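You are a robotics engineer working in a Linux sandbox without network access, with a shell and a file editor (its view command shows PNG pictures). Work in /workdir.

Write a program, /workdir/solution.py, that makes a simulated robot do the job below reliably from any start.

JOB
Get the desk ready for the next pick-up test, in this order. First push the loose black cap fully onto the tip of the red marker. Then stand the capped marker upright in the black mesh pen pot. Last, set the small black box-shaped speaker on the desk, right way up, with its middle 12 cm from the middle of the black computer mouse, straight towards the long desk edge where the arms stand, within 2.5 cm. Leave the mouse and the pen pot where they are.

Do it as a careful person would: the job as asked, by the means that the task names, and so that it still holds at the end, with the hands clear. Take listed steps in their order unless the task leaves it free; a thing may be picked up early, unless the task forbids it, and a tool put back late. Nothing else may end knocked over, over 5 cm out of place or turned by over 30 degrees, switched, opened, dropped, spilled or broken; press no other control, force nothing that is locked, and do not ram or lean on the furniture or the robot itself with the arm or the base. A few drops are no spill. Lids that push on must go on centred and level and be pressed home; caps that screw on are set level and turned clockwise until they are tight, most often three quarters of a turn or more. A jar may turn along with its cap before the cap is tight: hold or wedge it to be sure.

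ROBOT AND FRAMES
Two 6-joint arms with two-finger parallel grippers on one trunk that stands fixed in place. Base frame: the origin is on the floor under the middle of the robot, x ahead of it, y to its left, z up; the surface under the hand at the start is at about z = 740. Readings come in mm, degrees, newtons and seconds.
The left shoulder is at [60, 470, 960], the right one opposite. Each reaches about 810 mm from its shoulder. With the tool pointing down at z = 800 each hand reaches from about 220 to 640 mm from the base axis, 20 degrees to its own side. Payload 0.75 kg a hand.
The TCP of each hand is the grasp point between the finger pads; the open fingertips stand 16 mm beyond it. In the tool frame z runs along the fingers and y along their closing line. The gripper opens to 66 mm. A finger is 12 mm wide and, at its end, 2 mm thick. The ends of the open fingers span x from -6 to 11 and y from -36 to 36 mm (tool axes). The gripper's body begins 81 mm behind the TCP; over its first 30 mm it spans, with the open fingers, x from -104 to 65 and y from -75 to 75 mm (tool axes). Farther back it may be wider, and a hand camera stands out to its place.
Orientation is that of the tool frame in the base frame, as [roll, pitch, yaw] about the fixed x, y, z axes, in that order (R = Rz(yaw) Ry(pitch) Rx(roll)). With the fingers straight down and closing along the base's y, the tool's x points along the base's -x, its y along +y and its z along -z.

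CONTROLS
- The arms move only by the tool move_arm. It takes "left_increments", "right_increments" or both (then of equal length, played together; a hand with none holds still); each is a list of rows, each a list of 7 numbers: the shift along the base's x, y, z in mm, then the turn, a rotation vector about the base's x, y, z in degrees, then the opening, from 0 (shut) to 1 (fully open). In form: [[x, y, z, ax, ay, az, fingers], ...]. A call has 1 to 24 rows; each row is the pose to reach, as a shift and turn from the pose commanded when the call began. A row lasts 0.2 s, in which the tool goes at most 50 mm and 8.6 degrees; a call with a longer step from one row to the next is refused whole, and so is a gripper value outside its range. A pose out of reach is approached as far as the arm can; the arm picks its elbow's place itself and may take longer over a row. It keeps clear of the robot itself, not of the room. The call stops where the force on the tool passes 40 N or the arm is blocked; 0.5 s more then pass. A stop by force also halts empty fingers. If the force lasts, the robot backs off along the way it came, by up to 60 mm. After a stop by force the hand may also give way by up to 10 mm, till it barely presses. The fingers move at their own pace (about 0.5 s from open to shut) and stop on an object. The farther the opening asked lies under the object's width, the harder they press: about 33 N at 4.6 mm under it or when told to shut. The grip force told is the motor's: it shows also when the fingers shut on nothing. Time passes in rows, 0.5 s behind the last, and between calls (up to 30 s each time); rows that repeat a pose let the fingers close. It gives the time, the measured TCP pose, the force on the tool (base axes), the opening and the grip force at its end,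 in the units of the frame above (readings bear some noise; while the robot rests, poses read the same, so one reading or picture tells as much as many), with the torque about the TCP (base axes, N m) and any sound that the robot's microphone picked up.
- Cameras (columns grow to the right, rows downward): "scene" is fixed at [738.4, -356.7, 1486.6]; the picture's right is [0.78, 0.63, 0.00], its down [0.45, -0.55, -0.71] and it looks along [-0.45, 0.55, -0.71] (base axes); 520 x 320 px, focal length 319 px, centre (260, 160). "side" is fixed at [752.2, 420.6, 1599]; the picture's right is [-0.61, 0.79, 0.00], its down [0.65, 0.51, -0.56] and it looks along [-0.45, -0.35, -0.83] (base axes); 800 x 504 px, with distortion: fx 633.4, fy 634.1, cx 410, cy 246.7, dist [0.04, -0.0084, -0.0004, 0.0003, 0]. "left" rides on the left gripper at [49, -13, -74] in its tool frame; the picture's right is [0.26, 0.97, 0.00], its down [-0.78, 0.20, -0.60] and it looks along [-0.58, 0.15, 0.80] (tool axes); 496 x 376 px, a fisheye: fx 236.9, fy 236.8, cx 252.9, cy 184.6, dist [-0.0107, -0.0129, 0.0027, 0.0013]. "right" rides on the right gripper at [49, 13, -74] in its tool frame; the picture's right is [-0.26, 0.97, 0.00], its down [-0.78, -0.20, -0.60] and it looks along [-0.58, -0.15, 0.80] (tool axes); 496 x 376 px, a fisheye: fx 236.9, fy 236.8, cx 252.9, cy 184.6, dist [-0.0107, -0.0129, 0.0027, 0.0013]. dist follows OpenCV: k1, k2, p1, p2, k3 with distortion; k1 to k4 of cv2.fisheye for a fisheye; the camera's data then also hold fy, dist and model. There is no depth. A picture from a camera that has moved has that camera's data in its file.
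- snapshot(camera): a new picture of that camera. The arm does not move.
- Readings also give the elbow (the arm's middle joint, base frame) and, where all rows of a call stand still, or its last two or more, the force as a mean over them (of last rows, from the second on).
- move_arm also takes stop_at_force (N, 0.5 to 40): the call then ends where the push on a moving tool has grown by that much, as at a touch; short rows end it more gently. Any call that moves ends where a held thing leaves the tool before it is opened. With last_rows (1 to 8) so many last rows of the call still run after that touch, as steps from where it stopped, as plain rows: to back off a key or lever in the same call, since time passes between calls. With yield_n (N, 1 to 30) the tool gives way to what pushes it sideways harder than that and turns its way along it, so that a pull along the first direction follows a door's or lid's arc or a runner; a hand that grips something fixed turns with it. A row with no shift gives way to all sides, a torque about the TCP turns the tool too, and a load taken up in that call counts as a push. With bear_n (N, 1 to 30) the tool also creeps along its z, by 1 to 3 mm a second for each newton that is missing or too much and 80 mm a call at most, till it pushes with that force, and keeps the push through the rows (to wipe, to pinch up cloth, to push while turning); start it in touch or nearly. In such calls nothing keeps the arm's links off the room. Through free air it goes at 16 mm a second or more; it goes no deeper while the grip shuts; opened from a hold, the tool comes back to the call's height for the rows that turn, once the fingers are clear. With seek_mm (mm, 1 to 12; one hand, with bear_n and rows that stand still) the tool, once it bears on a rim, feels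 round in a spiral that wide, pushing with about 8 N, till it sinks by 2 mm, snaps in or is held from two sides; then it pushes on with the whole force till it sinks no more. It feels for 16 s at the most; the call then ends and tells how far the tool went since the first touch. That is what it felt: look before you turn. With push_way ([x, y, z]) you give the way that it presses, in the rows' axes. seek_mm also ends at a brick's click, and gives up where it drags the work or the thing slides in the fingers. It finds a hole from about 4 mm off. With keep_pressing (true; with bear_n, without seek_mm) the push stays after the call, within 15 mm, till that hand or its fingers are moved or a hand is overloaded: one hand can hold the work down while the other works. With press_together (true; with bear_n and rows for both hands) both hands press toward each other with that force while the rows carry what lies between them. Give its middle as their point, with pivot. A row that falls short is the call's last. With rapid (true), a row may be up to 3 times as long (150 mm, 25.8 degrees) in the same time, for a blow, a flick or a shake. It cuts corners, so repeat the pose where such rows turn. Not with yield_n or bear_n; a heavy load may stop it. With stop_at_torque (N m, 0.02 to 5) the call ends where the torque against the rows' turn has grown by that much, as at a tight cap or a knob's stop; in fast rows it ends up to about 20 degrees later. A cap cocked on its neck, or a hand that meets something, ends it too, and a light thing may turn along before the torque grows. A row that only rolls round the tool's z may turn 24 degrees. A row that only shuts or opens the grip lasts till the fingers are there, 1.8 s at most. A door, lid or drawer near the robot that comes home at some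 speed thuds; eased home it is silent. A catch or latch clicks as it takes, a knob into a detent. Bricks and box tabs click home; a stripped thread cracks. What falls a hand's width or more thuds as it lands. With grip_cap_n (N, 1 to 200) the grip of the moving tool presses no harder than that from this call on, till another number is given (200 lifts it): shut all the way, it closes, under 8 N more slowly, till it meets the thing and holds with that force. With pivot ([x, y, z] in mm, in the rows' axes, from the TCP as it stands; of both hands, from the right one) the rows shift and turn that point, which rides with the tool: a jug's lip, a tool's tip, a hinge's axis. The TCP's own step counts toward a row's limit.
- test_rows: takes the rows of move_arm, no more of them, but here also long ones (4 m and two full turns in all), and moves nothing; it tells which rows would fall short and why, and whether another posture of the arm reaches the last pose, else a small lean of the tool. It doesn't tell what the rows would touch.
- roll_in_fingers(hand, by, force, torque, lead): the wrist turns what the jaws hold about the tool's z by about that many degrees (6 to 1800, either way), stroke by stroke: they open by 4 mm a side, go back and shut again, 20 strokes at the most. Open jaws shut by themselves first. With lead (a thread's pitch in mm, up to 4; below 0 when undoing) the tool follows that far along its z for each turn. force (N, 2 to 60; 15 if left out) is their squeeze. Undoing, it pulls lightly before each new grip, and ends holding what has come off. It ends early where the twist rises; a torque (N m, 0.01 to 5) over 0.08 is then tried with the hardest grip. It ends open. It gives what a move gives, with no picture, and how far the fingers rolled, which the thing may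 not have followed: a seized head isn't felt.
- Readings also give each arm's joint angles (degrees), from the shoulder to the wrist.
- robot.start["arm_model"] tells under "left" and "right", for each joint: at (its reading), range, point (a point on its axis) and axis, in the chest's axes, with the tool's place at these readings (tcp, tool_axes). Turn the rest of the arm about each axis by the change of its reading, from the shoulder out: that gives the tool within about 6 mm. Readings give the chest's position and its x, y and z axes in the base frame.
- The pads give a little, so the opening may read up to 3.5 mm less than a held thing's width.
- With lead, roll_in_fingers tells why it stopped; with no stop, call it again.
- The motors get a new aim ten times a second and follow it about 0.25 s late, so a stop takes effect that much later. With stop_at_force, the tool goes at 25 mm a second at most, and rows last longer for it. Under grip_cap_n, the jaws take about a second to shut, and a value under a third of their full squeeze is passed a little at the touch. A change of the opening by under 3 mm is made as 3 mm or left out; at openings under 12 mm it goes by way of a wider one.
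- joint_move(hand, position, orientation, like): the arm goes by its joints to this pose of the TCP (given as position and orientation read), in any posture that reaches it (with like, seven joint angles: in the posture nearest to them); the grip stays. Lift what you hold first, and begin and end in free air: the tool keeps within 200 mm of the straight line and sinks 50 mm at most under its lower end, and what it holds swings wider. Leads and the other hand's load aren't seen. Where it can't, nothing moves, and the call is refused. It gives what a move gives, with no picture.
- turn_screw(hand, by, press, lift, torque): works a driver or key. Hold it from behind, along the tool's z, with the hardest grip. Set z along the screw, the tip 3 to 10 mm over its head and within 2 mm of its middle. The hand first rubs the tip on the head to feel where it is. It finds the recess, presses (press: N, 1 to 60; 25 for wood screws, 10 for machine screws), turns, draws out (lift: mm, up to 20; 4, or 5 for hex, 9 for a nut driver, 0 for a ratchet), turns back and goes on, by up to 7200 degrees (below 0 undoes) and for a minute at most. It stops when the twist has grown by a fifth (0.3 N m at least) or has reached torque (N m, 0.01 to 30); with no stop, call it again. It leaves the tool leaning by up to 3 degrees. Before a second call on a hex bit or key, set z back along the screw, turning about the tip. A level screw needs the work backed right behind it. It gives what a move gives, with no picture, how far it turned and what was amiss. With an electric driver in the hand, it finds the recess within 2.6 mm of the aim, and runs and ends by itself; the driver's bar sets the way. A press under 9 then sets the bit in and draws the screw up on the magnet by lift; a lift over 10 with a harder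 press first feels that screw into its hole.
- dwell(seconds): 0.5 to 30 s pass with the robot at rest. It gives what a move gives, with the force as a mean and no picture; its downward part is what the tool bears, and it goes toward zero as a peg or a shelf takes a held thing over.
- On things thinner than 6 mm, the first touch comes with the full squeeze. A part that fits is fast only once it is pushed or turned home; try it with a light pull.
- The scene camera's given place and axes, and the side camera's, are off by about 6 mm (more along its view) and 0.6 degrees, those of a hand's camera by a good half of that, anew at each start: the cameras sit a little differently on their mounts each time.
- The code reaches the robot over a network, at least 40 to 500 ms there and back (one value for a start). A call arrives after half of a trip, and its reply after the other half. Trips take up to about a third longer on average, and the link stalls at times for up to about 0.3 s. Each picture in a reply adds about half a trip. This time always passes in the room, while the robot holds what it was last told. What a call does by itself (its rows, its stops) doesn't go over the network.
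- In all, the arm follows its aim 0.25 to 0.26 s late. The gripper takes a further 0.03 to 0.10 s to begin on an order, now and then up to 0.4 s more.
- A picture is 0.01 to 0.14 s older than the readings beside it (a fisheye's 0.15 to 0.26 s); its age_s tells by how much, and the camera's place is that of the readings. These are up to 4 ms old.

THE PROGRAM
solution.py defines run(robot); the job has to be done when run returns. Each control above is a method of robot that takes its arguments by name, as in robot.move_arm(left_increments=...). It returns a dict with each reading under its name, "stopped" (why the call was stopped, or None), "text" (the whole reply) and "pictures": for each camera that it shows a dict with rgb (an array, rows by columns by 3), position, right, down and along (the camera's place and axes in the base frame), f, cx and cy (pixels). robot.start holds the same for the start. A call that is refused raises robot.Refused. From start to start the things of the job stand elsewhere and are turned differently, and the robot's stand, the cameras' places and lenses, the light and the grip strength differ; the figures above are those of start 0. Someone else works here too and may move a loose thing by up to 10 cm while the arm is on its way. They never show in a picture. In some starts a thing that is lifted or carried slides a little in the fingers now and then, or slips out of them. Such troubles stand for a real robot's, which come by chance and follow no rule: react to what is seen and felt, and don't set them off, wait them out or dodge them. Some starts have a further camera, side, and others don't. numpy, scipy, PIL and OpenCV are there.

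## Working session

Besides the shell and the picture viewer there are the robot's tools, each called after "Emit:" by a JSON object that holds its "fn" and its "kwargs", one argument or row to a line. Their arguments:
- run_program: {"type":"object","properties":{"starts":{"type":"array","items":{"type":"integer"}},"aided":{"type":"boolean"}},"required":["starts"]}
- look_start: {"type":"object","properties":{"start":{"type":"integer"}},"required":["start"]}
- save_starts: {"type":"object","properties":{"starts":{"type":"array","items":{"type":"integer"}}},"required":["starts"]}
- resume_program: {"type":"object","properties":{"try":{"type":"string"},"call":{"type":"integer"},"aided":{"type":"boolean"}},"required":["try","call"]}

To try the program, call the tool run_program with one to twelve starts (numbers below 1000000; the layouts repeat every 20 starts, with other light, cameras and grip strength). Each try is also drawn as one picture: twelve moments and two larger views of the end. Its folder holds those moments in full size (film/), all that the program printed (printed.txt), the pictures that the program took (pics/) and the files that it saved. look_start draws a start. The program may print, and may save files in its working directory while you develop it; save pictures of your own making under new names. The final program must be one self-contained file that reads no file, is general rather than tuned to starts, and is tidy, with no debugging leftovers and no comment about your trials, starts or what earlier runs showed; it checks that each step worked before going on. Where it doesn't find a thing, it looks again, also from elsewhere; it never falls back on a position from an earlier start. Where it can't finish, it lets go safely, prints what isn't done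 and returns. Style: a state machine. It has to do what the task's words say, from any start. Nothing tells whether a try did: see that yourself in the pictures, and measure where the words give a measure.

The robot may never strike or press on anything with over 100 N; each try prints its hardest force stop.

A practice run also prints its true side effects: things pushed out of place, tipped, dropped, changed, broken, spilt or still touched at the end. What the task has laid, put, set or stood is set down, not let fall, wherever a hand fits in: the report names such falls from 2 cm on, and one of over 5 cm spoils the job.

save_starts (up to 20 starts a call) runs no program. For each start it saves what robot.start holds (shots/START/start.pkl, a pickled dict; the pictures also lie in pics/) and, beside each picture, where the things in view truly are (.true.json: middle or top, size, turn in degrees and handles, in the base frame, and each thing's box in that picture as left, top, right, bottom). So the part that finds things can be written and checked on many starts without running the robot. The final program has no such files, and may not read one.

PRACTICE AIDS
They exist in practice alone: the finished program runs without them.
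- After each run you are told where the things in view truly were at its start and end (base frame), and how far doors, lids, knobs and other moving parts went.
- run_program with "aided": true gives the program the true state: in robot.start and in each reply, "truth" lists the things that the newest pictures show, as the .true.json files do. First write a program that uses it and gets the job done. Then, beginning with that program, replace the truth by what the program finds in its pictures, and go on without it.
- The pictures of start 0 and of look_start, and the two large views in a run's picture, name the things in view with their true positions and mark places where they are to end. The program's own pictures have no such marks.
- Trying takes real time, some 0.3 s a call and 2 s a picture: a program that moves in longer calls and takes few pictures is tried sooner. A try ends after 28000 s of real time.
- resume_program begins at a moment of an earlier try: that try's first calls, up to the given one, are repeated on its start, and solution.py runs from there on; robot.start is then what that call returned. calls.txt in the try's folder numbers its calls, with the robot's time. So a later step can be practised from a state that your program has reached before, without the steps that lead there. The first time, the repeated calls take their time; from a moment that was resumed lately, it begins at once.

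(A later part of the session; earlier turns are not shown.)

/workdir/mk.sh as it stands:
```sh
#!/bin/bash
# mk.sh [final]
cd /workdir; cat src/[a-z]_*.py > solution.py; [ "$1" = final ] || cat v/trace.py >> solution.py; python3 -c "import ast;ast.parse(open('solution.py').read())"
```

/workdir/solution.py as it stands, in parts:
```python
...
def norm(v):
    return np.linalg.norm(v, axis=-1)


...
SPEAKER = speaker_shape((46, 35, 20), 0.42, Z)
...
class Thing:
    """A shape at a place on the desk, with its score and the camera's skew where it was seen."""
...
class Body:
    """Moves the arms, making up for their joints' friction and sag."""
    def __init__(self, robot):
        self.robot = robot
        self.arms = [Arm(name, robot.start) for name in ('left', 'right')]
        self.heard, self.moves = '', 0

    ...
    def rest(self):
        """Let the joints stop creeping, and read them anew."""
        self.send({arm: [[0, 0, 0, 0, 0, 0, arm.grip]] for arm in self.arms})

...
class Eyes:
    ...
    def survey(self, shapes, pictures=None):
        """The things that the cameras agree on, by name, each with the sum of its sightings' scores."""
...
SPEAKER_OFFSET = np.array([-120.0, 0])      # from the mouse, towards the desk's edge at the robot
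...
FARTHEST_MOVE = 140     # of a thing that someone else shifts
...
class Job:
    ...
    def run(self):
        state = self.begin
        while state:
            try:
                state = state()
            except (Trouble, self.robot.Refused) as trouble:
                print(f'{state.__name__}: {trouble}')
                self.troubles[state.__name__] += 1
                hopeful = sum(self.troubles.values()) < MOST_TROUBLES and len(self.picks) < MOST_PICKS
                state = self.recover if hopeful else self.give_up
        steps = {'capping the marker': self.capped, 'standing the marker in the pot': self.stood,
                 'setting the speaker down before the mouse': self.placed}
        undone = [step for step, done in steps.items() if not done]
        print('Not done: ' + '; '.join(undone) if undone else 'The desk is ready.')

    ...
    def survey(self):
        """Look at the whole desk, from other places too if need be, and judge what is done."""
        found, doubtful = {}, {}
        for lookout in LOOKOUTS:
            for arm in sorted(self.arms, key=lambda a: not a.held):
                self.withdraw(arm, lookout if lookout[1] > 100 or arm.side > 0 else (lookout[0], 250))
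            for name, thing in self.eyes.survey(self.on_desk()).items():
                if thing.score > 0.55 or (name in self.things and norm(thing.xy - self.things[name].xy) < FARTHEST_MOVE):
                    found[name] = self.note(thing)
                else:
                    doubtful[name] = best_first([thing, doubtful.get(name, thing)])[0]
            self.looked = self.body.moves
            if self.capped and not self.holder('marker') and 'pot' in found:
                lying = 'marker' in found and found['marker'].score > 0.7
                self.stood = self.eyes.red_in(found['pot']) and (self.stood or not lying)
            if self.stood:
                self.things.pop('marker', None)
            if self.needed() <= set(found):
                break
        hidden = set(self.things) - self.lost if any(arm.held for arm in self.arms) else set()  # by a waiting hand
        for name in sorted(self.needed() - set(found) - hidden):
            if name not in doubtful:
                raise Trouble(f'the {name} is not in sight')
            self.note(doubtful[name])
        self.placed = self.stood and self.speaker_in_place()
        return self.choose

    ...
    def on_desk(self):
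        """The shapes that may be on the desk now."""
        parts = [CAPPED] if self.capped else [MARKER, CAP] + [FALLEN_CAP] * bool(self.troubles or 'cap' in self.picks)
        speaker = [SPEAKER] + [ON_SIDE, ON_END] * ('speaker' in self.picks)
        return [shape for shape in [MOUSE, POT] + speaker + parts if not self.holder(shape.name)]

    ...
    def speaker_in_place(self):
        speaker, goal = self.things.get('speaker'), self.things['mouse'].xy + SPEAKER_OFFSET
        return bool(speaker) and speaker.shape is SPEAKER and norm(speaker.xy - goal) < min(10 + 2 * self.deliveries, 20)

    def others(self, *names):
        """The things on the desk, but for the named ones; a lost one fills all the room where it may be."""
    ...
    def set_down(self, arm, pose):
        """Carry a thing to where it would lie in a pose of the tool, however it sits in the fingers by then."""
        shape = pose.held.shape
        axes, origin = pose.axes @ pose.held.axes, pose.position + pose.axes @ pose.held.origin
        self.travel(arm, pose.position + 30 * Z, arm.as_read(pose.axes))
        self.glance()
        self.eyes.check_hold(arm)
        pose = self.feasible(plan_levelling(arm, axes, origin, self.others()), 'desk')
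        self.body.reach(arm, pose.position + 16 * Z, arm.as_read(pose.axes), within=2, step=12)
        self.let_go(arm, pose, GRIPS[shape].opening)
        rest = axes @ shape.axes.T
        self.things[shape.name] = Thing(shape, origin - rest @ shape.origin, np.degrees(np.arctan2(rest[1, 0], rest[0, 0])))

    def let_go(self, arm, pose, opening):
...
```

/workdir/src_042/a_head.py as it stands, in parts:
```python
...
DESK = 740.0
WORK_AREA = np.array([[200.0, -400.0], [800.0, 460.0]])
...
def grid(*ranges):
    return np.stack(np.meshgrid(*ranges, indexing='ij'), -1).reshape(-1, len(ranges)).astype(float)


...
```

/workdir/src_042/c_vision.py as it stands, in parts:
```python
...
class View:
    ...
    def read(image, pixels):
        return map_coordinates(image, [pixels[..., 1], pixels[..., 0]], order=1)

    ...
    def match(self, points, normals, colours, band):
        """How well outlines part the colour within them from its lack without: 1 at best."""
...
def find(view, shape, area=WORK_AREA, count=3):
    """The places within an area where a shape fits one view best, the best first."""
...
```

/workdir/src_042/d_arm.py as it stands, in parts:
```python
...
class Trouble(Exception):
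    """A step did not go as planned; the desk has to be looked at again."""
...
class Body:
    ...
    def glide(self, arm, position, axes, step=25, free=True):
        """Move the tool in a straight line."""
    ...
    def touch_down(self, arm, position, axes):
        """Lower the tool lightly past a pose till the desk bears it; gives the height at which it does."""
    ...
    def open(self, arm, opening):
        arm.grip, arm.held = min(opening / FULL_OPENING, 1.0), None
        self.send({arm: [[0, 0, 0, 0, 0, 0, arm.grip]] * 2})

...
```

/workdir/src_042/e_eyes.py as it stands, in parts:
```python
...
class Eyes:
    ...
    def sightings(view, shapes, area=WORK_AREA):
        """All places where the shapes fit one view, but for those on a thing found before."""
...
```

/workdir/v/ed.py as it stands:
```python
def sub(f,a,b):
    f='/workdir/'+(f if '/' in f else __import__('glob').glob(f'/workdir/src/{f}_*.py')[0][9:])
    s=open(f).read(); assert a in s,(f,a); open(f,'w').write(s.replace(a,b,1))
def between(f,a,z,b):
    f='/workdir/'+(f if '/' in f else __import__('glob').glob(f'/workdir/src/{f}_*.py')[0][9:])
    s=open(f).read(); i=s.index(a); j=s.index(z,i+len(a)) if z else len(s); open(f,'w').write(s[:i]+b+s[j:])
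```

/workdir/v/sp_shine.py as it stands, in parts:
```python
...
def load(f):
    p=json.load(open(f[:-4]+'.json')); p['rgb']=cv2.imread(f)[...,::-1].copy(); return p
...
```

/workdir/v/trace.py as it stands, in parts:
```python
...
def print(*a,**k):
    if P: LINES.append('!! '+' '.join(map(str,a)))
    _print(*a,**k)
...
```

```bash
cd /workdir && cat > v/touch.py <<'E'
import pickle,glob,re,sys,numpy as np
np.set_printoptions(precision=1,suppress=True,linewidth=200)
for d in sorted(glob.glob('runs/042*')):
    L=pickle.load(open(d+'/log.pkl','rb'))
    for l in open(d+'/trace.txt'):
        m=re.match(r'\[(\d+) .*touch (\S+)',l)
        if m:
            i=int(m[1]); h='left' if 'left_increments' in L[i][1] else 'right'
            z=np.array([L[j][2][h+'_position'][2] for j in range(i-4,i+1) if L[j][0]=='move_arm']); f=np.array([L[j][2][h+'_wrist_force'][2] for j in range(i-3,i+1) if L[j][0]=='move_arm'])
            print(d[-2:],i,h[0],'%5s'%m[2],'dz',np.diff(z),'F',f.round())
E
python3 v/touch.py
```

```text
52 47 r   4.6 dz [-6.8 -0.4 -0.6 -0.1] F [ 5.  3. 13. 19.]
52 67 r  -4.8 dz [-4.2 -4.5 -2.9  0. ] F [ 5.  5.  8. 13.]
52 104 r   1.9 dz [-5.8 -1.9 -2.6 -0.1] F [ 5.  3.  9. 14.]
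52 221 l  -2.4 dz [-3.7 -4.4 -3.3 -0.4] F [ 3.  6.  5. 13.]
52 262 l  -3.5 dz [-7.3 -1.2 -2.5 -0.1] F [ 5.  5.  8. 12.]
52 285 l   1.3 dz [-2.6 -6.2 -3.9 -2.9] F [5. 4. 4. 5.]
60 28 r   2.3 dz [-0.1 -7.6  0.   0.1] F [ 6.  6.  7. 10.]
60 148 l  -2.2 dz [-3.5 -3.8 -3.3 -0.2] F [ 6.  7.  9. 15.]
60 186 l  -0.5 dz [-4.3 -3.  -4.8 -0.2] F [ 4.  4.  4. 12.]
60 207 l  -3.2 dz [-3.4 -0.3 -2.1 -0.2] F [ 5.  6.  8. 12.]
62 25 r   4.2 dz [ 0.4 -3.7 -0.1  0. ] F [ 6.  6. 12. 10.]
62 152 l  -2.2 dz [-4.7 -3.  -1.  -0.5] F [ 5.  6.  8. 12.]
62 194 l  -0.9 dz [-5.9 -3.5 -1.1  0. ] F [ 4.  4.  8. 12.]
62 216 l  -0.6 dz [-9.2 -0.1 -0.2 -0.3] F [-0. -6.  4.  7.]
63 22 r   5.1 dz [-5.   0.  -1.8  0. ] F [ 6.  7. 10. 13.]
63 150 l  -1.0 dz [-3.3 -4.5 -0.7 -0.4] F [ 6.  6. 12. 17.]
63 196 l   7.3 dz [-6.6 -2.   0.  -0.2] F [ 2.  8. 11. 10.]
63 247 l  -0.6 dz [-4.3 -5.1 -0.6 -2.5] F [5. 4. 4. 8.]
63 290 r   0.1 dz [-5.1 -4.5 -2.2 -0.3] F [ 5.  4.  6. 14.]
63 310 r  -2.4 dz [-4.2 -3.5 -0.4 -0.4] F [ 5.  6.  9. 11.]
66 22 r   4.3 dz [-1.3 -2.5 -0.2  0. ] F [ 3.  6. 12. 11.]
66 193 l  -0.9 dz [-4.7 -3.  -2.1 -0.4] F [ 5.  7. 11. 16.]
66 232 l   3.1 dz [-4.4 -4.3 -0.1 -0.1] F [ 4.  8. 14. 19.]
66 256 l  -2.6 dz [ 0.  -2.1 -4.9  0.1] F [5. 4. 6. 8.]
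67 27 r   3.2 dz [ 0.1 -5.6  0.  -0.3] F [ 4.  2.  6. 10.]
67 150 l  -3.6 dz [-3.6 -3.4 -4.2 -0.8] F [ 7.  7.  8. 12.]
67 188 l   0.2 dz [-5.  -3.3 -4.3 -0.2] F [ 6.  6.  5. 11.]
67 208 l   1.2 dz [-7.2 -4.6 -0.3  0.1] F [3. 4. 6. 8.]
68 26 r   3.7 dz [-2.2 -2.6 -0.1 -0.1] F [ 4.  4. 10. 11.]
68 144 l  -2.9 dz [-3.7 -3.8 -3.9 -0.5] F [ 6.  6.  9. 14.]
68 182 l   3.1 dz [-4.2 -3.7 -1.4 -0.3] F [ 6.  6. 11. 10.]
68 203 l  15.8 dz [ 2.8  3.7  0.7 -1.4] F [-14. -13.   9.  10.]
69 53 l   1.8 dz [ 0.8 -3.2 -1.6  0.2] F [3. 2. 6. 7.]
69 179 r   1.5 dz [-2.1 -4.1 -0.2 -0.1] F [ 3.  5.  5. 12.]
69 217 r   1.1 dz [-5.2 -4.3 -1.  -0.3] F [ 7.  4.  7. 10.]
69 236 r  -0.1 dz [-3.6 -4.5 -3.3  0. ] F [ 5.  5.  6. 10.]
70 23 r   4.9 dz [ 0.6 -0.5 -1.4  0.4] F [ 5.  5. 11. 14.]
70 151 l  -1.9 dz [-1.6 -6.3 -2.6 -0.6] F [4. 5. 3. 5.]
70 196 r   0.1 dz [-3.2 -4.8 -1.4 -1.4] F [5. 5. 5. 7.]
70 219 r   2.3 dz [-3.1 -5.   0.2  0. ] F [ 4.  6. 12. 15.]
71 48 r   4.0 dz [-5.1 -1.4 -0.8  0.2] F [ 5.  4. 10. 12.]
71 171 l  -0.9 dz [-4.5 -4.2 -1.9 -0.2] F [ 4.  6. 10. 10.]
71 213 r  -0.7 dz [-5.5 -1.9 -0.1 -0.4] F [ 4.  6. 10. 12.]
71 234 r  -0.1 dz [-4.8 -4.6 -2.1 -0.2] F [ 5.  5.  8. 14.]
73 23 r   5.7 dz [ 0.1 -1.3  0.1  0. ] F [ 8.  7. 12. 16.]
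73 78 r   5.0 dz [-4.5 -2.5 -2.4 -1.3] F [ 5.  6.  8. 12.]
73 124 r   2.3 dz [-4.8 -1.3 -1.9  0. ] F [ 5.  5.  7. 10.]
73 161 r   4.0 dz [-4.2 -0.3 -2.1  0. ] F [ 6.  4. 12. 16.]
73 294 l  -2.0 dz [-5.4 -2.1 -3.4 -0.4] F [3. 5. 4. 9.]
73 339 l   0.4 dz [-6.4 -3.6  0.1  0.1] F [6. 4. 6. 7.]
73 362 l  -0.6 dz [-5.  -4.  -0.2 -0.1] F [ 6.  5.  7. 10.]
73 405 r   2.5 dz [-4.3 -4.7 -0.4  0.1] F [ 5.  5.  9. 14.]
73 428 r  -2.8 dz [-3.3 -0.8 -4.1  0. ] F [4. 4. 6. 7.]
74 44 r   4.4 dz [ 1.6 -0.1 -2.3  0. ] F [ 4.  5.  8. 12.]
74 169 l  -2.4 dz [-3.4 -4.4 -1.7 -0.4] F [ 6.  6.  8. 10.]
74 209 l   1.5 dz [-4.8 -3.3 -3.  -0.3] F [ 5.  5.  5. 11.]
74 231 l   1.1 dz [-5.  -5.  -1.6 -0.3] F [6. 5. 6. 9.]
74 274 r   0.9 dz [-4.8 -4.2 -2.2 -0.4] F [ 5.  4.  9. 16.]
74 294 r  -0.6 dz [-4.1 -3.2 -4.2 -0.2] F [ 6.  5.  9. 12.]
```

```bash
cd /workdir && python3 - <<'E'
exec(open('v/ed.py').read())
between('d','    def touch_down','    def rest','''    def touch_down(self, arm, position, axes):
        """Lower the tool lightly past a pose till the desk bears it; gives the height at which it does.

        Well above the pose, only a large lag counts as a touch: a small one may be the joints' friction.
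        """
        for depth in np.arange(position[2] - arm.position[2] + 5, 19, 4):
            before = arm.position[2]
            self.glide(arm, position - depth * Z, axes, step=6, free=False)
            above, stalled = arm.position[2] - position[2], before - arm.position[2] < 1.5 or depth > 9
            felt = above < 9 and (arm.force[2] > 6.5 or depth > 5)
            if stalled and above + depth > (np.clip(6 - depth / 2, 3, 6) if felt else 14):
                return arm.position[2]
        raise Trouble(f'the {arm.name} hand has not met the desk')

''')
E
cat src/b_shapes.py src/c_vision.py
```

```text
# ---------------------------------------------------------------- shapes
# An outline is what an eye sees of a shape's rim: points, outward normals and the colour inside.

BLACK, RED = 0, 1
MARKER_LENGTH, CAP_LENGTH, CAP_DEPTH = 126.0, 50.0, 38.0
POT_RADIUS, POT_HEIGHT = 40.0, 98.0


def ring(radius, count=24):
    angles = np.linspace(0, 2 * np.pi, count, endpoint=False)
    return radius * np.stack([np.cos(angles), np.sin(angles)], -1)


def disc_x(x, radius):
    return np.insert(ring(radius), 0, x, axis=1)


def disc_z(z, radius):
    return np.insert(ring(radius, 36), 2, z, axis=1)


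def hull_outline(corners, eye, count, colour=BLACK):
    """Outline of a convex body."""
    middle = corners.mean(0)
    axes = frame(middle - eye, [0.31, 0.83, 0.47])
    seen = (corners - eye) @ axes
    flat = 100 * seen[:, 1:] / seen[:, :1]
    order = cv2.convexHull(flat.astype(np.float32), returnPoints=False)[:, 0]
    order = np.append(order, order[0])
    lengths = np.append(0, np.cumsum(norm(np.diff(flat[order], axis=0))))
    along = (np.arange(count) + 0.5) * lengths[-1] / count
    side = np.searchsorted(lengths, along) - 1
    tangents = corners[order[side + 1]] - corners[order[side]]
    points = corners[order[side]] + tangents * ((along - lengths[side]) / np.diff(lengths)[side])[:, None]
    normals = unit(np.cross(tangents, points - eye))
    return points, normals * np.sign(dot(normals, points - middle))[:, None], np.full(count, colour)


def joined(*outlines):
    return tuple(np.concatenate(part) for part in zip(*outlines))


def only(outline, keep):
    return tuple(part[keep(outline[0])] for part in outline)


def marker_outline(eye):
    """The red parts of the marker; its tip is at the origin and points along x."""
    across = unit(np.cross(X, eye))
    facing = np.cross(across, X)
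    back = np.r_[3:37:3, 41:57:3, 91:121:3].astype(float)
    radius = np.interp(back, [0, 9, 10, 19, 37.9, 38, 88, 121], [0.7, 2.0, 2.4, 4.2, 4.7, 6, 6, 4.8])
    parts = [(-back[:, None] * X + side * radius[:, None] * across, np.tile(side * across, (len(back), 1)))
             for side in (-1, 1)]
    angles = np.radians([55, 72, 90, 108, 125])[:, None]
    for x, size, outward in ((0, 0.5, 1), (-58, 6, -1), (-87.5, 6, 1), (-121.5, 4.8, -1)):
        points = x * X + size * (np.cos(angles) * across + np.sin(angles) * facing)
        parts.append((points, np.tile(outward * X, (len(points), 1))))
    points, normals = joined(*parts)
    return points, normals, np.full(len(points), RED)


CAP_CORNERS = np.vstack([disc_x(0, 6.5), disc_x(-47, 6.5), disc_x(-CAP_LENGTH, 4.8)])


def cap_outline(eye):
    """The cap; its mouth is at the origin and opens along x, and its closed end bears a red disc."""
    points, normals, colours = hull_outline(CAP_CORNERS, eye, 56)
    if unit(eye + CAP_LENGTH * X)[0] < -0.3 and norm(eye) < 400:
        colours[points[:, 0] < 0.3 - CAP_LENGTH] = RED
    return points, normals, colours


def capped_outline(eye):
    """The marker with the cap on, in the marker's axes."""
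    points, normals, colours = cap_outline((eye + CAP_DEPTH * X) * [-1, -1, 1])
    cap = points * [-1, -1, 1] - CAP_DEPTH * X, normals * [-1, -1, 1], colours
    return joined(only(marker_outline(eye), lambda p: p[:, 0] < -CAP_DEPTH),
                  only(cap, lambda p: p[:, 0] > 2 - CAP_DEPTH))


def mouse_corners():
    sections = [(-53, 6, 10), (-48, 17, 19), (-38, 26, 29), (-22, 31, 37), (-5, 31, 39), (15, 30, 36),
                (35, 28, 29), (47, 23, 22), (53, 14, 17)]
    arch = [(1, 0.05), (1, 0.35), (0.85, 0.68), (0.5, 0.92), (0.15, 1)]
    return np.array([(x, side * width * a, height * b)
                     for x, width, height in sections for a, b in arch for side in (-1, 1)])


MOUSE_CORNERS = mouse_corners()


def mouse_outline(eye):
    return hull_outline(MOUSE_CORNERS, eye, 60)


def pot_outline(eye):
    return joined(hull_outline(np.vstack([disc_z(0, 39.5), disc_z(4, 39.5)]), eye, 44),
                  hull_outline(disc_z(POT_HEIGHT - 1.5, POT_RADIUS), eye, 36))


def finger_outline(eye):
    """The edges of the fully open fingers, in the tool's axes."""
    edges = [((7.4, 34, 16.8), (15.5, 50, -22), 16, X), ((7.4, 32.7, 16.8), (-2.3, 32.7, 16.8), 5, Z),
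             ((-2.3, 32.7, 16.8), (-18.9, 37, -35), 14, -X)]
    parts = []
    for mirror in ([1, 1, 1], [1, -1, 1]):
        for start, end, count, outward in edges:
            points = np.linspace(start, end, count + 2)[1:-1] * mirror
            normals = unit(np.cross(points[-1] - points[0], points - eye))
            parts.append((points, normals * np.sign(normals @ outward)[:, None], np.full(count, BLACK)))
    return joined(*parts)


@dataclass(frozen=True, eq=False)
class Shape:
    """A thing in one way of resting on the desk."""
    name: str
    outline: object
    size: tuple                 # length along its heading, width, height
    rounding: float             # of its corners, seen from above
    period: float               # it looks the same after this turn; 0 if it is round
    least: float                # score that a sighting needs
    probe: tuple                # a point on it that has the colour below
    colour: int = BLACK
    origin: tuple = (0, 0, 0)   # of its outline, from the desk under its middle
    axes: np.ndarray = field(default_factory=lambda: np.eye(3))
    dome: float = 0             # rounding of its upper edges
    front: np.ndarray = None    # the way that the speaker's cone or the cap's red end faces

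    def pose(self, base, heading):
        rest = about(Z, heading)
        return rest @ self.axes, base + apply(rest, self.origin)

    def widened(self, margin):
        return replace(self, size=np.add(self.size, (2 * margin, 2 * margin, 0)), rounding=self.rounding + margin)


def speaker_shape(size, least, front=None):
    corners = grid([-0.5, 0.5], [-0.5, 0.5], [0, 1]) * np.subtract(size, 1)
    return Shape('speaker', lambda eye: hull_outline(corners, eye, 48), size, 2, 180, least, corners[-1] - 4,
                 front=front)


MARKER = Shape('marker', marker_outline, (126, 12, 12), 6, 360, 0.38, (20, 0, 6), RED, (63, 0, 6))
CAPPED = Shape('marker', capped_outline, (138, 13, 13), 6, 360, 0.38, (-45, 0, 6), RED, (57, 0, 6))
CAP = Shape('cap', cap_outline, (14, 14, 50), 7, 0, 0.42, (0, 0, 20), axes=frame(-Z, Y))
FALLEN_CAP = Shape('cap', cap_outline, (50, 14, 14), 6, 360, 0.5, (0, 0, 6), origin=(25, 0, 6.5), front=-X)
MOUSE = Shape('mouse', mouse_outline, (106, 62, 39), 22, 360, 0.46, (0, 24, 10), dome=22)
SPEAKER = speaker_shape((46, 35, 20), 0.42, Z)
OVERTURNED = speaker_shape((46, 35, 20), 0.42, -Z)
ON_SIDE = speaker_shape((46, 20, 35), 0.5)      # the cone of these two is taken to face along their -y
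ON_END = speaker_shape((35, 20, 46), 0.5)
POT = Shape('pot', pot_outline, (80, 80, POT_HEIGHT), 40, 0, 0.27, (0, 0, 3))
FULL_POT = replace(POT, size=(90, 90, 142), rounding=45)


@dataclass(eq=False)
class Thing:
    """A shape at a place on the desk, with its score and the camera's skew where it was seen."""
    shape: Shape
    base: np.ndarray
    heading: float
    score: float = 1.0
    skew: np.ndarray = field(default_factory=lambda: np.zeros(3))

    @property
    def xy(self):
        return self.base[:2]

    def pose(self):
        return self.shape.pose(self.base, self.heading)

    def near(self, other, distance, angle):
        return (self.shape is other.shape and norm(self.xy - other.xy) < distance
                and abs(wrap(self.heading - other.heading, self.shape.period or 1)) < angle)

    def distance(self, points):
        """From points to the rounded box that holds the thing."""
        size, rounding, dome = np.array(self.shape.size), self.shape.rounding, self.shape.dome
        local = (points - np.append(self.xy, DESK)) @ about(Z, self.heading)
        beside = norm(np.maximum(abs(local[..., :2]) - size[:2] / 2 + rounding, 0)) - rounding + dome
        above = local[..., 2] - size[2] + dome
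        within = np.minimum(np.maximum(beside, above), 0)
        return np.hypot(np.maximum(beside, 0), np.maximum(above, 0)) + within - dome


# ---------------------------------------------------------------- vision

def camera_pose(picture):
    return frame(picture['right'], np.array(picture['down'], float)), np.array(picture['position'], float)


class View:
    """One picture, as maps of what is black, what is red and what the robot does not hide.

    The camera may truly be turned about `pivot`; `skew` is the best guess of that turn.
    """

    def __init__(self, picture, axes, eye, pivot=None, skew=np.zeros(3), doubt=0.0):
        self.axes, self.eye = axes, eye
        self.focal = np.array([picture['f'], picture.get('fy', picture['f'])], float)
        self.centre = np.array([picture['cx'], picture['cy']], float)
        self.fisheye = picture.get('model') == 'fisheye'
        self.dist = np.array(picture.get('dist', np.zeros(5)), float)
        self.pivot = self.eye if pivot is None else pivot
        self.skew, self.doubt = skew, doubt
        rgb = cv2.GaussianBlur(np.asarray(picture['rgb'], np.float32), (0, 0), 0.6)
        red, green, blue = np.moveaxis(rgb, -1, 0)
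        value = rgb.max(-1)
        redness = (red - np.maximum(green, blue)) / (red + green + 25)
        wood = (red > 1.12 * blue) & (redness < 0.22) & (value > 0.55 * np.percentile(value, 97))
        bright, tint = (np.median(value[wood]), np.median(redness[wood])) if wood.sum() > 500 else (190.0, 0.08)
        self.light = value / bright
        self.maps = [np.clip((0.72 - self.light) / 0.42, 0, 1), np.clip((redness - tint - 0.07) / 0.28, 0, 1)]
        self.open = np.zeros(value.shape, np.float32)
        self.open[1:-1, 1:-1] = 1
        if self.fisheye:
            rows, columns = np.indices(value.shape)
            self.open[np.hypot(columns - self.centre[0], rows - self.centre[1]) > 1.03 * self.focal[0]] = 0

    def project(self, points):
        v = (points - self.eye) @ self.axes
        k = self.dist
        if self.fisheye:
            radius = np.hypot(v[..., 0], v[..., 1]) + 1e-9
            angle = np.arctan2(radius, v[..., 2])
            a = np.minimum(angle, 1.4) ** 2
            flat = v[..., :2] * (angle * (1 + a * (k[0] + a * (k[1] + a * (k[2] + a * k[3])))) / radius)[..., None]
        else:
            x, y = np.moveaxis(v[..., :2] / np.maximum(v[..., 2:], 1), -1, 0)
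            r = np.minimum(x * x + y * y, 2)
            gain = 1 + r * (k[0] + r * (k[1] + r * k[4]))
            flat = np.stack([x * gain + 2 * k[2] * x * y + k[3] * (r + 2 * x * x),
                             y * gain + k[2] * (r + 2 * y * y) + 2 * k[3] * x * y], -1)
        return flat * self.focal + self.centre

    def unskew(self, axes, origin, skew):
        """Where a true pose appears to be, if the camera is truly turned by `skew`."""
        back = turn(-skew)
        return back @ axes, self.pivot + apply(back, origin - self.pivot)

    def hide(self, centres, radii):
        """Mark what lies behind these spheres as not seen."""
        depths = (centres - self.eye) @ self.axes[:, 2]
        ranges = norm(centres - self.eye)
        for pixel, radius, depth, far in zip(self.project(centres), radii, depths, ranges):
            if depth > 0.3 * far and far > 1.5 * radius:
                size = self.focal[0] * radius / (far if self.fisheye else depth)
                cv2.circle(self.open, (int(pixel[0]), int(pixel[1])), int(size + 1.5), 0, -1)

    @staticmethod
    def read(image, pixels):
        return map_coordinates(image, [pixels[..., 1], pixels[..., 0]], order=1)

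    def colour_at(self, colours, pixels):
        """Each outline point's own colour; the points run along the second last axis of `pixels`."""
        values = np.zeros(pixels.shape[:-1])
        for colour in np.unique(colours):
            values[..., colours == colour] = self.read(self.maps[colour], pixels[..., colours == colour, :])
        return values

    def across(self, points, normals):
        """Pixels of outline points, the outward way in the picture, and the pixels per mm."""
        pixels = self.project(points)
        return pixels, unit(self.project(points + 0.1 * normals) - pixels), self.focal[0] / norm(points - self.eye)

    def match(self, points, normals, colours, band):
        """How well outlines part the colour within them from its lack without: 1 at best."""
        pixels, outward, scale = self.across(points, normals)
        step = outward * np.maximum(band * scale, 1.0)[..., None]
        inner, outer = pixels - 0.8 * step, pixels + 1.3 * step
        seen = self.read(self.open, inner) * self.read(self.open, outer)
        contrast = self.colour_at(colours, inner) - self.colour_at(colours, outer)
        return (seen * contrast).sum(-1) / np.maximum(seen.sum(-1), 0.7 * len(colours))

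    def edges(self, points, normals, colours, reach):
        """For outline points: pixel, outward way, how far out the colour's edge lies, and its strength."""
        pixels, outward, scale = self.across(points, normals)
        reach = max(2.0, reach * np.median(scale))
        steps = np.arange(-int(reach) - 3, int(reach) + 3.1, 0.5)
        lines = pixels + steps[:, None, None] * outward
        fall = -np.gradient(self.colour_at(colours, lines), axis=0) * (self.read(self.open, lines) > 0.9)
        smooth = cv2.GaussianBlur(fall, (1, 9), 0, sigmaY=1.5)
        best = np.argmax(smooth * np.exp(-0.7 * (steps[:, None] / reach) ** 2), axis=0)
        near = np.maximum(fall, 0) * (abs(steps[:, None] - steps[best]) < 2.1)
        strength = near.sum(0)
        offset = (near * steps[:, None]).sum(0) / (strength + 1e-9)
        usable = self.read(self.open, pixels) * self.read(self.open, pixels + offset[:, None] * outward)
        return pixels, outward, offset, np.clip((strength - 0.2) / 0.4, 0, 1) * (usable > 0.9)


def placed(view, outline, axes, origin):
    """An outline in the base frame; of many poses, the rim that the middle one shows is used for all."""
    middle = axes.size // 18
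    points, normals, colours = outline((view.eye - origin.reshape(-1, 3)[middle]) @ axes.reshape(-1, 3, 3)[middle])
    return points @ inverse(axes) + origin[..., None, :], normals @ inverse(axes), colours


@dataclass
class Sight:
    """An outline in a view, with the function that turns parameters into its axes and origin."""
    view: View
    outline: object
    pose: object

    def score(self, values, band=1.8):
        return self.view.match(*placed(self.view, self.outline, *self.pose(values)), band)


def search(sights, prior, spread, count=1200):
    """The parameters that fit best, of many drawn ever more narrowly from their covariance."""
    random, root = np.random.default_rng(0), np.linalg.cholesky(spread)
    best = np.zeros(len(prior))
    for width in (1.4, 0.7, 0.3):
        draws = best + width * random.normal(size=(count, len(prior)))
        draws[count // 2] = best
        scores = sum(sight.score(prior + draws @ root.T, 1.5 + width) for sight in sights)
        best = draws[np.argmax(scores - 0.002 * dot(draws, draws))]
    return prior + root @ best


def fit(sights, prior, spread, first=None, reaches=(6, 4, 3, 2, 1.5, 1.5)):
    """Adjust parameters till the outlines lie on the pictures' edges; gives them and their covariance."""
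    count, extra = len(prior), len(sights)
    values = np.array(prior if first is None else first, float)
    stiffness = 4 * np.eye(count + extra)
    stiffness[:count, :count] = np.linalg.inv(spread)
    nudges = 0.01 * np.vstack([np.zeros(count), np.eye(count)])
    for reach in reaches:
        parts = []
        for sight, blur in zip(sights, np.eye(extra)):
            points, normals, colours = placed(sight.view, sight.outline, *sight.pose(values + nudges))
            pixels, outward, offset, weight = sight.view.edges(points[0], normals[0], colours, reach)
            slopes = dot(sight.view.project(points[1:]) - pixels, outward).T / 0.01
            parts.append((np.hstack([slopes, np.tile(blur, (len(slopes), 1))]), offset, weight))
        slopes, offset, weight = joined(*parts)
        pull = stiffness @ np.append(prior - values, np.zeros(extra))
        step = np.zeros(count + extra)
        for softness in (2 * reach, reach, 0.7 * reach, 0.7 * reach):
            trust = 0.7 * weight / (1 + ((offset - slopes @ step) / softness) ** 2) ** 2
            normal = slopes.T @ (slopes * trust[:, None]) + stiffness
            step = np.linalg.solve(normal, slopes.T @ (trust * offset) + pull)
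        values += step[:count]
    return values, np.linalg.inv(normal)[:count, :count]


def refine(view, thing, within=None):
    """Fit a thing's place, heading and height, and the camera's skew, to one view.

    With `within`, the thing is known to be about that near to the given place, and is searched for there.
    """
    shape = thing.shape
    sight = Sight(view, shape.outline, lambda v: view.unskew(*shape.pose(v[..., :3], v[..., 3]), v[..., 4:]))
    doubt = np.array([within or 80, within or 80, 1.1 * view.doubt, 6 if within else 30, *[view.doubt] * 3]) + 0.01
    prior = np.r_[thing.xy, DESK, thing.heading, view.skew], np.diag(doubt ** 2)
    values, _ = fit([sight], *prior, search([sight], *prior) if within else None)
    return Thing(shape, values[:3], values[3] if shape.period else 0.0, float(sight.score(values)), values[4:])


def find(view, shape, area=WORK_AREA, count=3):
    """The places within an area where a shape fits one view best, the best first."""
    spots = grid(*[np.arange(low, high, 5) for low, high in area.T], [DESK])
    tiles = (spots[:, :2] - area[0]) // 100 @ [1, 100]
    colour = view.maps[shape.colour] * view.open
    trials = []
    for heading in np.arange(0, shape.period or 1, 10 if shape.size[0] > 120 else 15):
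        probes = view.unskew(np.eye(3), spots + about(Z, heading) @ shape.probe, view.skew)[1]
        likely = view.read(colour, view.project(probes)) > 0.4
        for tile in np.unique(tiles[likely]):
            bases = spots[likely & (tiles == tile)]
            poses = view.unskew(*shape.pose(bases, np.full(len(bases), heading)), view.skew)
            points, normals, colours = placed(view, shape.outline, *poses)
            scores = view.match(points[:, ::2], normals[:, ::2], colours[::2], 3.5)
            trials += [Thing(shape, bases[k], heading, scores[k]) for k in np.argsort(-scores)[:3]]
    seeds = []
    for trial in best_first(trials):
        if trial.score > 0.15 and len(seeds) < count and not any(trial.near(seed, 20, 50) for seed in seeds):
            seeds.append(trial)
    return best_first(refine(view, seed) for seed in seeds)


def best_first(things):
    return sorted(things, key=lambda thing: -thing.score)
```

```bash
cd /workdir && cat src/f_plan.py; awk 'length>120{print FILENAME": "FNR": "length}' src/*.py; python3 -m pyflakes --version; python3 -m pylint --version; python3 -m vulture --version
```

```text
# ---------------------------------------------------------------- planning

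DOWN = frame(X, -Y)     # the tool's axes with the fingers straight down


@dataclass(frozen=True)
class Grips:
    """The ways to take a thing off the desk."""
    height: float       # of the point between the pads
    clear: float        # height of the fingertips
    opening: float      # of the fingers on their way down
    places: tuple       # of that point, along the thing's heading
    headings: tuple     # of the tool's x, from the thing's heading
    pitches: tuple      # the most welcome one first
    rolls: tuple = (0,)
    twists: tuple = (0,)


ROLLS = (0, -6, 6, -12, 12)
SQUARE = (0, 90, 180, 270)
ALL_ROUND = tuple(range(0, 360, 10))
GRIPS = {MARKER: Grips(6, 0.5, 30, (8,), (0,), (28, 21), ROLLS),
         CAP: Grips(37, 27, 40, (0,), ALL_ROUND, (-35, -28, -42)),
         FALLEN_CAP: Grips(6.5, 0.5, 30, (-12,), (0,), (34, 26), ROLLS),
         CAPPED: Grips(6, 0.5, 30, (55,), (180,), (34, 26), ROLLS),
         SPEAKER: Grips(10, 1.5, 66, (0,), SQUARE, (-10, 5, -24, 20, -35, -43), (0, -7, 7), (0, -15, 15)),
         OVERTURNED: Grips(10, 1.5, 66, (0,), SQUARE, (-48,), (0, -7, 7), (0, -15, 15)),
         ON_SIDE: Grips(17.5, 9.5, 66, (0,), (90,), (42,)),
         ON_END: Grips(23, 15, 66, (0,), (90,), (42,))}


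def grip_sets(shape):
    """The grips on a shape, in sets that each hold it in the same way."""
    sets = [GRIPS[shape]]
    if sets[0].headings == SQUARE:
        sets = [replace(sets[0], headings=(0, 180), opening=54), replace(sets[0], headings=(90, 270))]
    return [replace(grips, pitches=(pitch,)) for grips in sets for pitch in grips.pitches]


def any_grips(shape):
    """All ways to take a thing that is only to be put elsewhere."""
    if shape is CAP:
        return GRIPS[CAP]
    if shape.name == 'speaker':
        headings = (90, 270) if shape in (ON_SIDE, ON_END) else SQUARE
        return replace(GRIPS[SPEAKER], height=GRIPS[shape].height, clear=GRIPS[shape].clear, headings=headings)
    places = {MARKER: (0, 22, -22, -46), CAPPED: (0, 26, -26, 52, -52), FALLEN_CAP: (0, 14, -14)}[shape]
    return replace(GRIPS[shape], opening=25, places=places, headings=(0, 180), pitches=(0, 15, -15, 30, -30, -42),
                   rolls=ROLLS + (-20, 20))


@dataclass
class Pose:
    """A pose of the tool, what it costs, and how the thing sits in the fingers there."""
    cost: float = np.inf
    position: np.ndarray = None
    axes: np.ndarray = None
    held: Held = None

    def back(self, distance):
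        return self.position - distance * self.axes[:, 2]


def cheapest(arm, positions, axes, costs, ways, things, opening):
    """The index and the cost of the best of many poses, each with the shifts from which it is approached."""
    joints = arm.solve(positions + ways, axes)
    costs = costs + arm.strain(joints).max(0)
    best = 0, np.inf
    for few in np.array_split(np.argsort(costs), len(costs) // 40 + 1):
        if costs[few[0]] >= best[1]:
            break
        gaps = gap_to_room(arm.spheres(joints[:, few], opening, False), things).min(0)
        totals = costs[few] + crowding(gaps) + (np.maximum(14 - gaps, 0) / 2) ** 2
        best = min(best, (few[np.argmin(totals)], totals.min()), key=lambda pair: pair[1])
    return best


def unlike(axes, like):
    """What it costs to turn away from axes that were chosen before, if any."""
    return 0 if like is None else (norm(turn_vector(axes @ like.T)) / 12) ** 2


def grasp_poses(thing, grips):
    """Positions, axes and costs of all grips on a thing, and how each holds it."""
    place, heading, pitch, roll, twist = grid(grips.places, grips.headings, grips.pitches, grips.rolls, grips.twists).T
    level = about(Z, heading) @ DOWN @ about(Y, pitch)
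    ahead, along = -level[:, 2, 0], -level[:, 2, 2]
    depth = FINGERTIP + (5 * abs(ahead) + grips.clear - grips.height) / along
    pads, points = PAD + depth[:, None] * Z, place[:, None] * X + grips.height * Z
    axes = about(Z, thing.heading + heading + twist) @ about(X, roll) @ DOWN @ about(Y, pitch)
    raised = np.radians(abs(roll))[:, None] * (thing.shape.size[1] / 2 + 3) * Z
    positions = thing.base + points @ about(Z, thing.heading).T + raised - apply(axes, pads)
    costs = (roll / 8) ** 2 + (twist / 13) ** 2 + (place / 60) ** 2 + abs(pitch - GRIPS[thing.shape].pitches[0]) / 25
    if thing.shape is SPEAKER:
        costs += heading % 180 / 90
    rest = about(Z, heading * (thing.shape.period == 0)) @ thing.shape.axes     # a round thing faces the hand
    return positions, axes, costs, inverse(level) @ rest, pads + apply(inverse(level), thing.shape.origin - points)


def plan_grasp(arm, thing, grips, others, like=None):
    """The best grip on a thing."""
    positions, axes, costs, held_axes, held_origins = grasp_poses(thing, grips)
    ways = -np.array([0, 40, 100])[:, None, None] * axes[..., 2]
    best, cost = cheapest(arm, positions, axes, costs + unlike(axes, like), ways, others, grips.opening)
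    return Pose(cost, positions[best], axes[best], Held(thing.shape, held_axes[best], held_origins[best]))


def plan_set_down(arm, held, spots, headings, others, costs=0):
    """The best way to set a held thing down, of the given spots and headings."""
    positions, axes = held.tool_pose(*held.shape.pose(np.insert(spots, 2, DESK, axis=-1), headings))
    ways = np.stack([0 * positions, 0 * positions + 30 * Z, -60 * axes[..., 2]])
    best, cost = cheapest(arm, positions, axes, costs, ways, others, GRIPS[held.shape].opening)
    return Pose(cost, positions[best], axes[best], held)


def plan_levelling(arm, axes, origin, others):
    """The pose that puts a held thing into a pose on the desk, as nearly level as the hand can hold it."""
    held, parts = arm.held, np.linspace(1, 0, 5)
    tools = turn(parts[:, None] * turn_vector(held.tool_pose(axes, origin)[1] @ arm.axes.T)) @ arm.axes
    positions = origin - tools @ held.origin
    best, cost = cheapest(arm, positions, tools, 40 * (1 - parts), np.zeros((1, 1, 3)), others, arm.opening)
    return Pose(cost, positions[best], tools[best], held)


def plan_delivery(arm, held, spot, others):
    return plan_set_down(arm, held, np.tile(spot, (len(ALL_ROUND), 1)), np.array(ALL_ROUND), others)


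def bare_spots(shape, aside, others, eyes):
    """Places and headings for a thing, at these distances to the left, and what their lack of room costs."""
    options = grid(np.arange(290, 520, 30), aside, np.arange(0, 360, 20))
    bases, headings = np.insert(options[:, :2], 2, DESK, axis=1), options[:, 2]
    ends = bases + np.array([-0.5, 0, 0.5])[:, None, None] * shape.size[0] * about(Z, headings)[..., 0]
    room = np.min([eyes.room_at(ends) - 15] + [thing.distance(ends) - 0.7 * thing.shape.size[2] for thing in others],
                  axis=(0, 1))
    return bases, headings, 2 * crowding(0.4 * room)


def plan_waiting(arm, ahead, others, eyes):
    """Where a hand may keep its load just over the desk, out of the other hand's way and about so far ahead."""
    bases, headings, costs = bare_spots(arm.held.shape, arm.side * np.arange(230, 360, 30), others, eyes)
    return plan_set_down(arm, arm.held, bases[:, :2], headings, others, costs + abs(bases[:, 0] - ahead) / 100)


def plan_relay(arm, held, takers, others, eyes):
    """The best way to set a held thing on bare desk, where one of the takers has a good grip on it."""
    shape = held.shape
    bases, headings, costs = bare_spots(shape, np.arange(-210, 211, 30), others, eyes)
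    grips = replace(GRIPS[shape], rolls=(0,), twists=(0,), pitches=GRIPS[shape].pitches[:2])
    positions, axes, grip_costs, _, _ = grasp_poses(Thing(shape, np.zeros(3), 0), grips)
    rests = about(Z, headings)[:, None]
    taking = np.min([taker.strain(taker.solve(bases[:, None] + apply(rests, positions), rests @ axes)) + grip_costs
                     for taker in takers], axis=(0, 2))
    costs += norm(bases - arm.position) / 300
    setting = arm.strain(arm.solve(*held.tool_pose(*shape.pose(bases, headings))))
    few = np.argsort(costs + setting + 2 * taking)[:80]
    taking = [min(plan_grasp(taker, Thing(shape, bases[k], headings[k]), grips, others).cost for taker in takers)
              for k in few]
    return plan_set_down(arm, held, bases[few, :2], headings[few], others, costs[few] + 2 * np.array(taking))


def plan_standing(arm, held, pot, others, like=None):
    """The best way to stand the capped marker in the pot, leaning a little towards the wall near its foot."""
    heading, lean = grid(ALL_ROUND, [-7, 7]).T
    axes = about(Z, heading) @ about(Y, lean) @ frame(Z, Y)
    feet = pot.base + 13 * unit(axes[..., 0] * [1, 1, 0]) + 4 * Z
    positions, tools = held.tool_pose(axes, feet + MARKER_LENGTH * axes[..., 0])
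    ways = np.array([0, 60, 115])[:, None, None] * Z
    towards_hand = dot(axes[..., :2, 0], tools[..., :2, 2]) < 0
    best, cost = cheapest(arm, positions, tools, 0.5 * towards_hand + unlike(tools, like), ways, others, 40)
    return Pose(cost, positions[best], tools[best], held)


def with_cap_on(cap):
    """How the capped marker sits in the fingers that hold its cap."""
    return Held(CAPPED, cap.axes * [-1, -1, 1], cap.origin - CAP_DEPTH * cap.axes[:, 0])


def tipped_up(held):
    """How a speaker that is not upright sits in the same fingers, after a quarter turn towards upright."""
    x, y, z = held.axes.T
    if held.shape is OVERTURNED:
        shape, side = (ON_END, x) if abs(x[2]) > abs(y[2]) else (ON_SIDE, y)
        axes = frame(np.cross(side, z) * np.sign(side[2]), z)
    else:
        along = x if held.shape is ON_SIDE else z
        shape, axes = SPEAKER, frame(along, np.cross(along, y))
    return Held(shape, axes, held.origin + (held.shape.size[2] * z - shape.size[2] * axes[:, 2]) / 2)


def plan_meeting(holder, capper, things, eyes, random):
    """The meeting poses in which the hands are at ease, and both cameras see the parts against bare desk."""
    arms = holder, capper, capper, capper
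    middle = np.array([370, 0, DESK + 190, 0, 20, 180, 0])
    widths = np.array([70, 90, 50, 90, 25, 110, 12])
    options, costs = np.empty((0, 8)), np.empty(0)
    for count, narrowing in ((9000, 0), (1500, 0.2), (800, 0.08)):
        if narrowing:
            trials = options[np.argsort(costs)[random.integers(0, 10, count)]]
            trials[:, :7] += narrowing * widths * random.normal(size=(count, 7))
        else:
            trials = np.c_[middle + widths * random.normal(size=(count, 7)), random.choice([-1, 1], count)]
        poses = meeting_poses(holder, capper, trials)
        joints = [arm.solve(*pose) for arm, pose in zip(arms, poses)]
        cost = ((trials[:, 6] / 14) ** 2 + abs(trials[:, 2] - DESK) / 100 + (np.minimum(trials[:, 4], 0) / 8) ** 2
                + sum(Arm.strain(q) + np.maximum(Arm.STRETCHED + 8 - q[:, 2], 0) / 2 for q in joints[:3])
                + 0.1 * Arm.strain(joints[3]))
        few = np.argsort(cost)[:160]
        spheres = [arm.spheres(q[few]) for arm, q in zip(arms, joints)]
        gaps = [np.minimum(gap_to_room(each, things), each[0][..., 2].min(-1) - DESK) for each in spheres]
        cost = (cost[few] + crowding(gap_between(*[(c[:, r > 7.5], r[r > 7.5]) for c, r in spheres[:2]]))
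                + crowding(gaps[0] / 2) + crowding(np.min([gaps[1], gaps[2], gaps[3] + 10], axis=0) / 2))
        for position, axes in poses[:2]:
            eye = position[few] + apply(axes[few], HAND_CAMERA)
            ray = unit(trials[few, :3] - eye)
            behind = eye + ray * ((DESK + np.c_[[0, 40, 80]] - eye[:, 2]) / np.minimum(ray[:, 2], -0.01))[..., None]
            room = np.min([eyes.room_at(behind[0]), *[thing.distance(behind).min(0) for thing in things]], axis=0)
            cost += 7 * np.clip(1 - room / 80, 0, 1) ** 2
        options, costs = np.vstack([options, trials[few]]), np.append(costs, cost)
    return [Pose(costs.min(), *pose) for pose in meeting_poses(holder, capper, options[np.argmin(costs)])]


def meeting_poses(holder, capper, values):
    """Tool poses of the marker's hand, and of the cap's hand with the cap home, just before the tip and well off it.

    The values are the tip's place; the marker's bearing, slope and roll; and the roll between the hands,
    as its excess over a quarter turn and its sense.
    """
    bearing, slope, roll, excess, sense = np.moveaxis(values[..., 3:], -1, 0)
    marker = about(Z, bearing) @ about(Y, -slope) @ about(X, roll)
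    cap = marker @ about(X, sense * (90 + excess)) * [-1, -1, 1]
    return [holder.held.tool_pose(marker, values[..., :3])] + [
        capper.held.tool_pose(cap, values[..., :3] + gap * marker[..., 0]) for gap in (-CAP_DEPTH, FIRST_GAP, 80)]


src/h_job.py: 69: 121
src/h_job.py: 234: 121
src/h_job.py: 373: 124
python3.13: No module named pyflakes
python3.13: No module named pylint
python3.13: No module named vulture
```

```bash
cd /workdir && python3 - <<'E'
exec(open('v/ed.py').read())
sub('h','''                if thing.score > 0.55 or (name in self.things and norm(thing.xy - self.things[name].xy) < FARTHEST_MOVE):
''','''                if thing.score > 0.55 or norm(thing.xy - before.get(name, np.inf)) < FARTHEST_MOVE:
''')
sub('h','''            for name, thing in self.eyes.survey(self.on_desk()).items():
                if thing.score > 0.55''','''            before = {name: thing.xy for name, thing in self.things.items()}
            for name, thing in self.eyes.survey(self.on_desk()).items():
                if thing.score > 0.55''')
sub('h','''        speaker, goal = self.things.get('speaker'), self.things['mouse'].xy + SPEAKER_OFFSET
        return bool(speaker) and speaker.shape is SPEAKER and norm(speaker.xy - goal) < min(10 + 2 * self.deliveries, 20)
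''','''        speaker, goal = self.things.get('speaker'), self.things['mouse'].xy + SPEAKER_OFFSET
        allowed = min(10 + 2 * self.deliveries, 20)
        return bool(speaker) and speaker.shape is SPEAKER and norm(speaker.xy - goal) < allowed
''')
sub('h','''        self.things[shape.name] = Thing(shape, origin - rest @ shape.origin, np.degrees(np.arctan2(rest[1, 0], rest[0, 0])))
''','''        heading = np.degrees(np.arctan2(rest[1, 0], rest[0, 0]))
        self.things[shape.name] = Thing(shape, origin - rest @ shape.origin, heading)
''')
sub('h','''            except (Trouble, self.robot.Refused) as trouble:
                print(f'{state.__name__}: {trouble}')''','''            except self.mishaps as trouble:
                print(f'{state.__name__}: {trouble}')''')
sub('h','''                except (Trouble, self.robot.Refused) as trouble:''','''                except self.mishaps as trouble:''')
sub('h','''        self.robot = robot
        self.body = Body(robot)''','''        self.robot = robot
        self.mishaps = Trouble, robot.Refused, np.linalg.LinAlgError
        self.body = Body(robot)''')
E
./mk.sh final; python3 - <<'E'
import ast,re,collections
s=open('/workdir/solution.py').read(); t=ast.parse(s)
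words=collections.Counter(re.findall(r'[A-Za-z_]\w*',s))
defs=set()
for n in ast.walk(t):
    if isinstance(n,(ast.FunctionDef,ast.ClassDef)): defs.add(n.name)
    if isinstance(n,ast.Name) and isinstance(n.ctx,ast.Store): defs.add(n.id)
    if isinstance(n,ast.Attribute) and isinstance(n.ctx,ast.Store): defs.add(n.attr)
    if isinstance(n,ast.alias): defs.add(n.asname or n.name)
print('once:',[d for d in defs if words[d]<2])
loads={n.attr for n in ast.walk(t) if isinstance(n,ast.Attribute) and isinstance(n.ctx,ast.Load)}
print('attrs never read',{n.attr for n in ast.walk(t) if isinstance(n,ast.Attribute) and isinstance(n.ctx,ast.Store)}-loads)
for f in ast.walk(t):
    if isinstance(f,ast.FunctionDef):
        st={n.id for n in ast.walk(f) if isinstance(n,ast.Name) and isinstance(n.ctx,ast.Store)}|{a.arg for a in f.args.args}
        ld={n.id for n in ast.walk(f) if isinstance(n,ast.Name) and isinstance(n.ctx,ast.Load)}
        if st-ld-{'_','self'}: print(f.name,st-ld)
print(max(map(len,s.splitlines())), len(s.splitlines()))
E
grep -n "area\b\|WORK_AREA" solution.py; ./mk.sh
```

```text
once: []
attrs never read set()
120 1859
16:WORK_AREA = np.array([[200.0, -400.0], [800.0, 460.0]])
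433:def find(view, shape, area=WORK_AREA, count=3):
434:    """The places within an area where a shape fits one view best, the best first."""
435:    spots = grid(*[np.arange(low, high, 5) for low, high in area.T], [DESK])
436:    tiles = (spots[:, :2] - area[0]) // 100 @ [1, 100]
868:    def sightings(view, shapes, area=WORK_AREA):
875:                                    for thing in find(view, shape, area) if thing.score > shape.least):
```

```bash
cd /workdir && python3 - <<'E'
exec(open('v/ed.py').read())
sub('c','''def find(view, shape, area=WORK_AREA, count=3):
    """The places within an area where a shape fits one view best, the best first."""
    spots = grid(*[np.arange(low, high, 5) for low, high in area.T], [DESK])
    tiles = (spots[:, :2] - area[0]) // 100 @ [1, 100]''','''def find(view, shape, count=3):
    """The places on the desk where a shape fits one view best, the best first."""
    spots = grid(*[np.arange(low, high, 5) for low, high in WORK_AREA.T], [DESK])
    tiles = (spots[:, :2] - WORK_AREA[0]) // 100 @ [1, 100]''')
sub('e','def sightings(view, shapes, area=WORK_AREA):','def sightings(view, shapes):')
sub('e','find(view, shape, area)','find(view, shape)')
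E
./mk.sh; rm -rf src_043; cp -r src src_043
```

```text
(no output)
```

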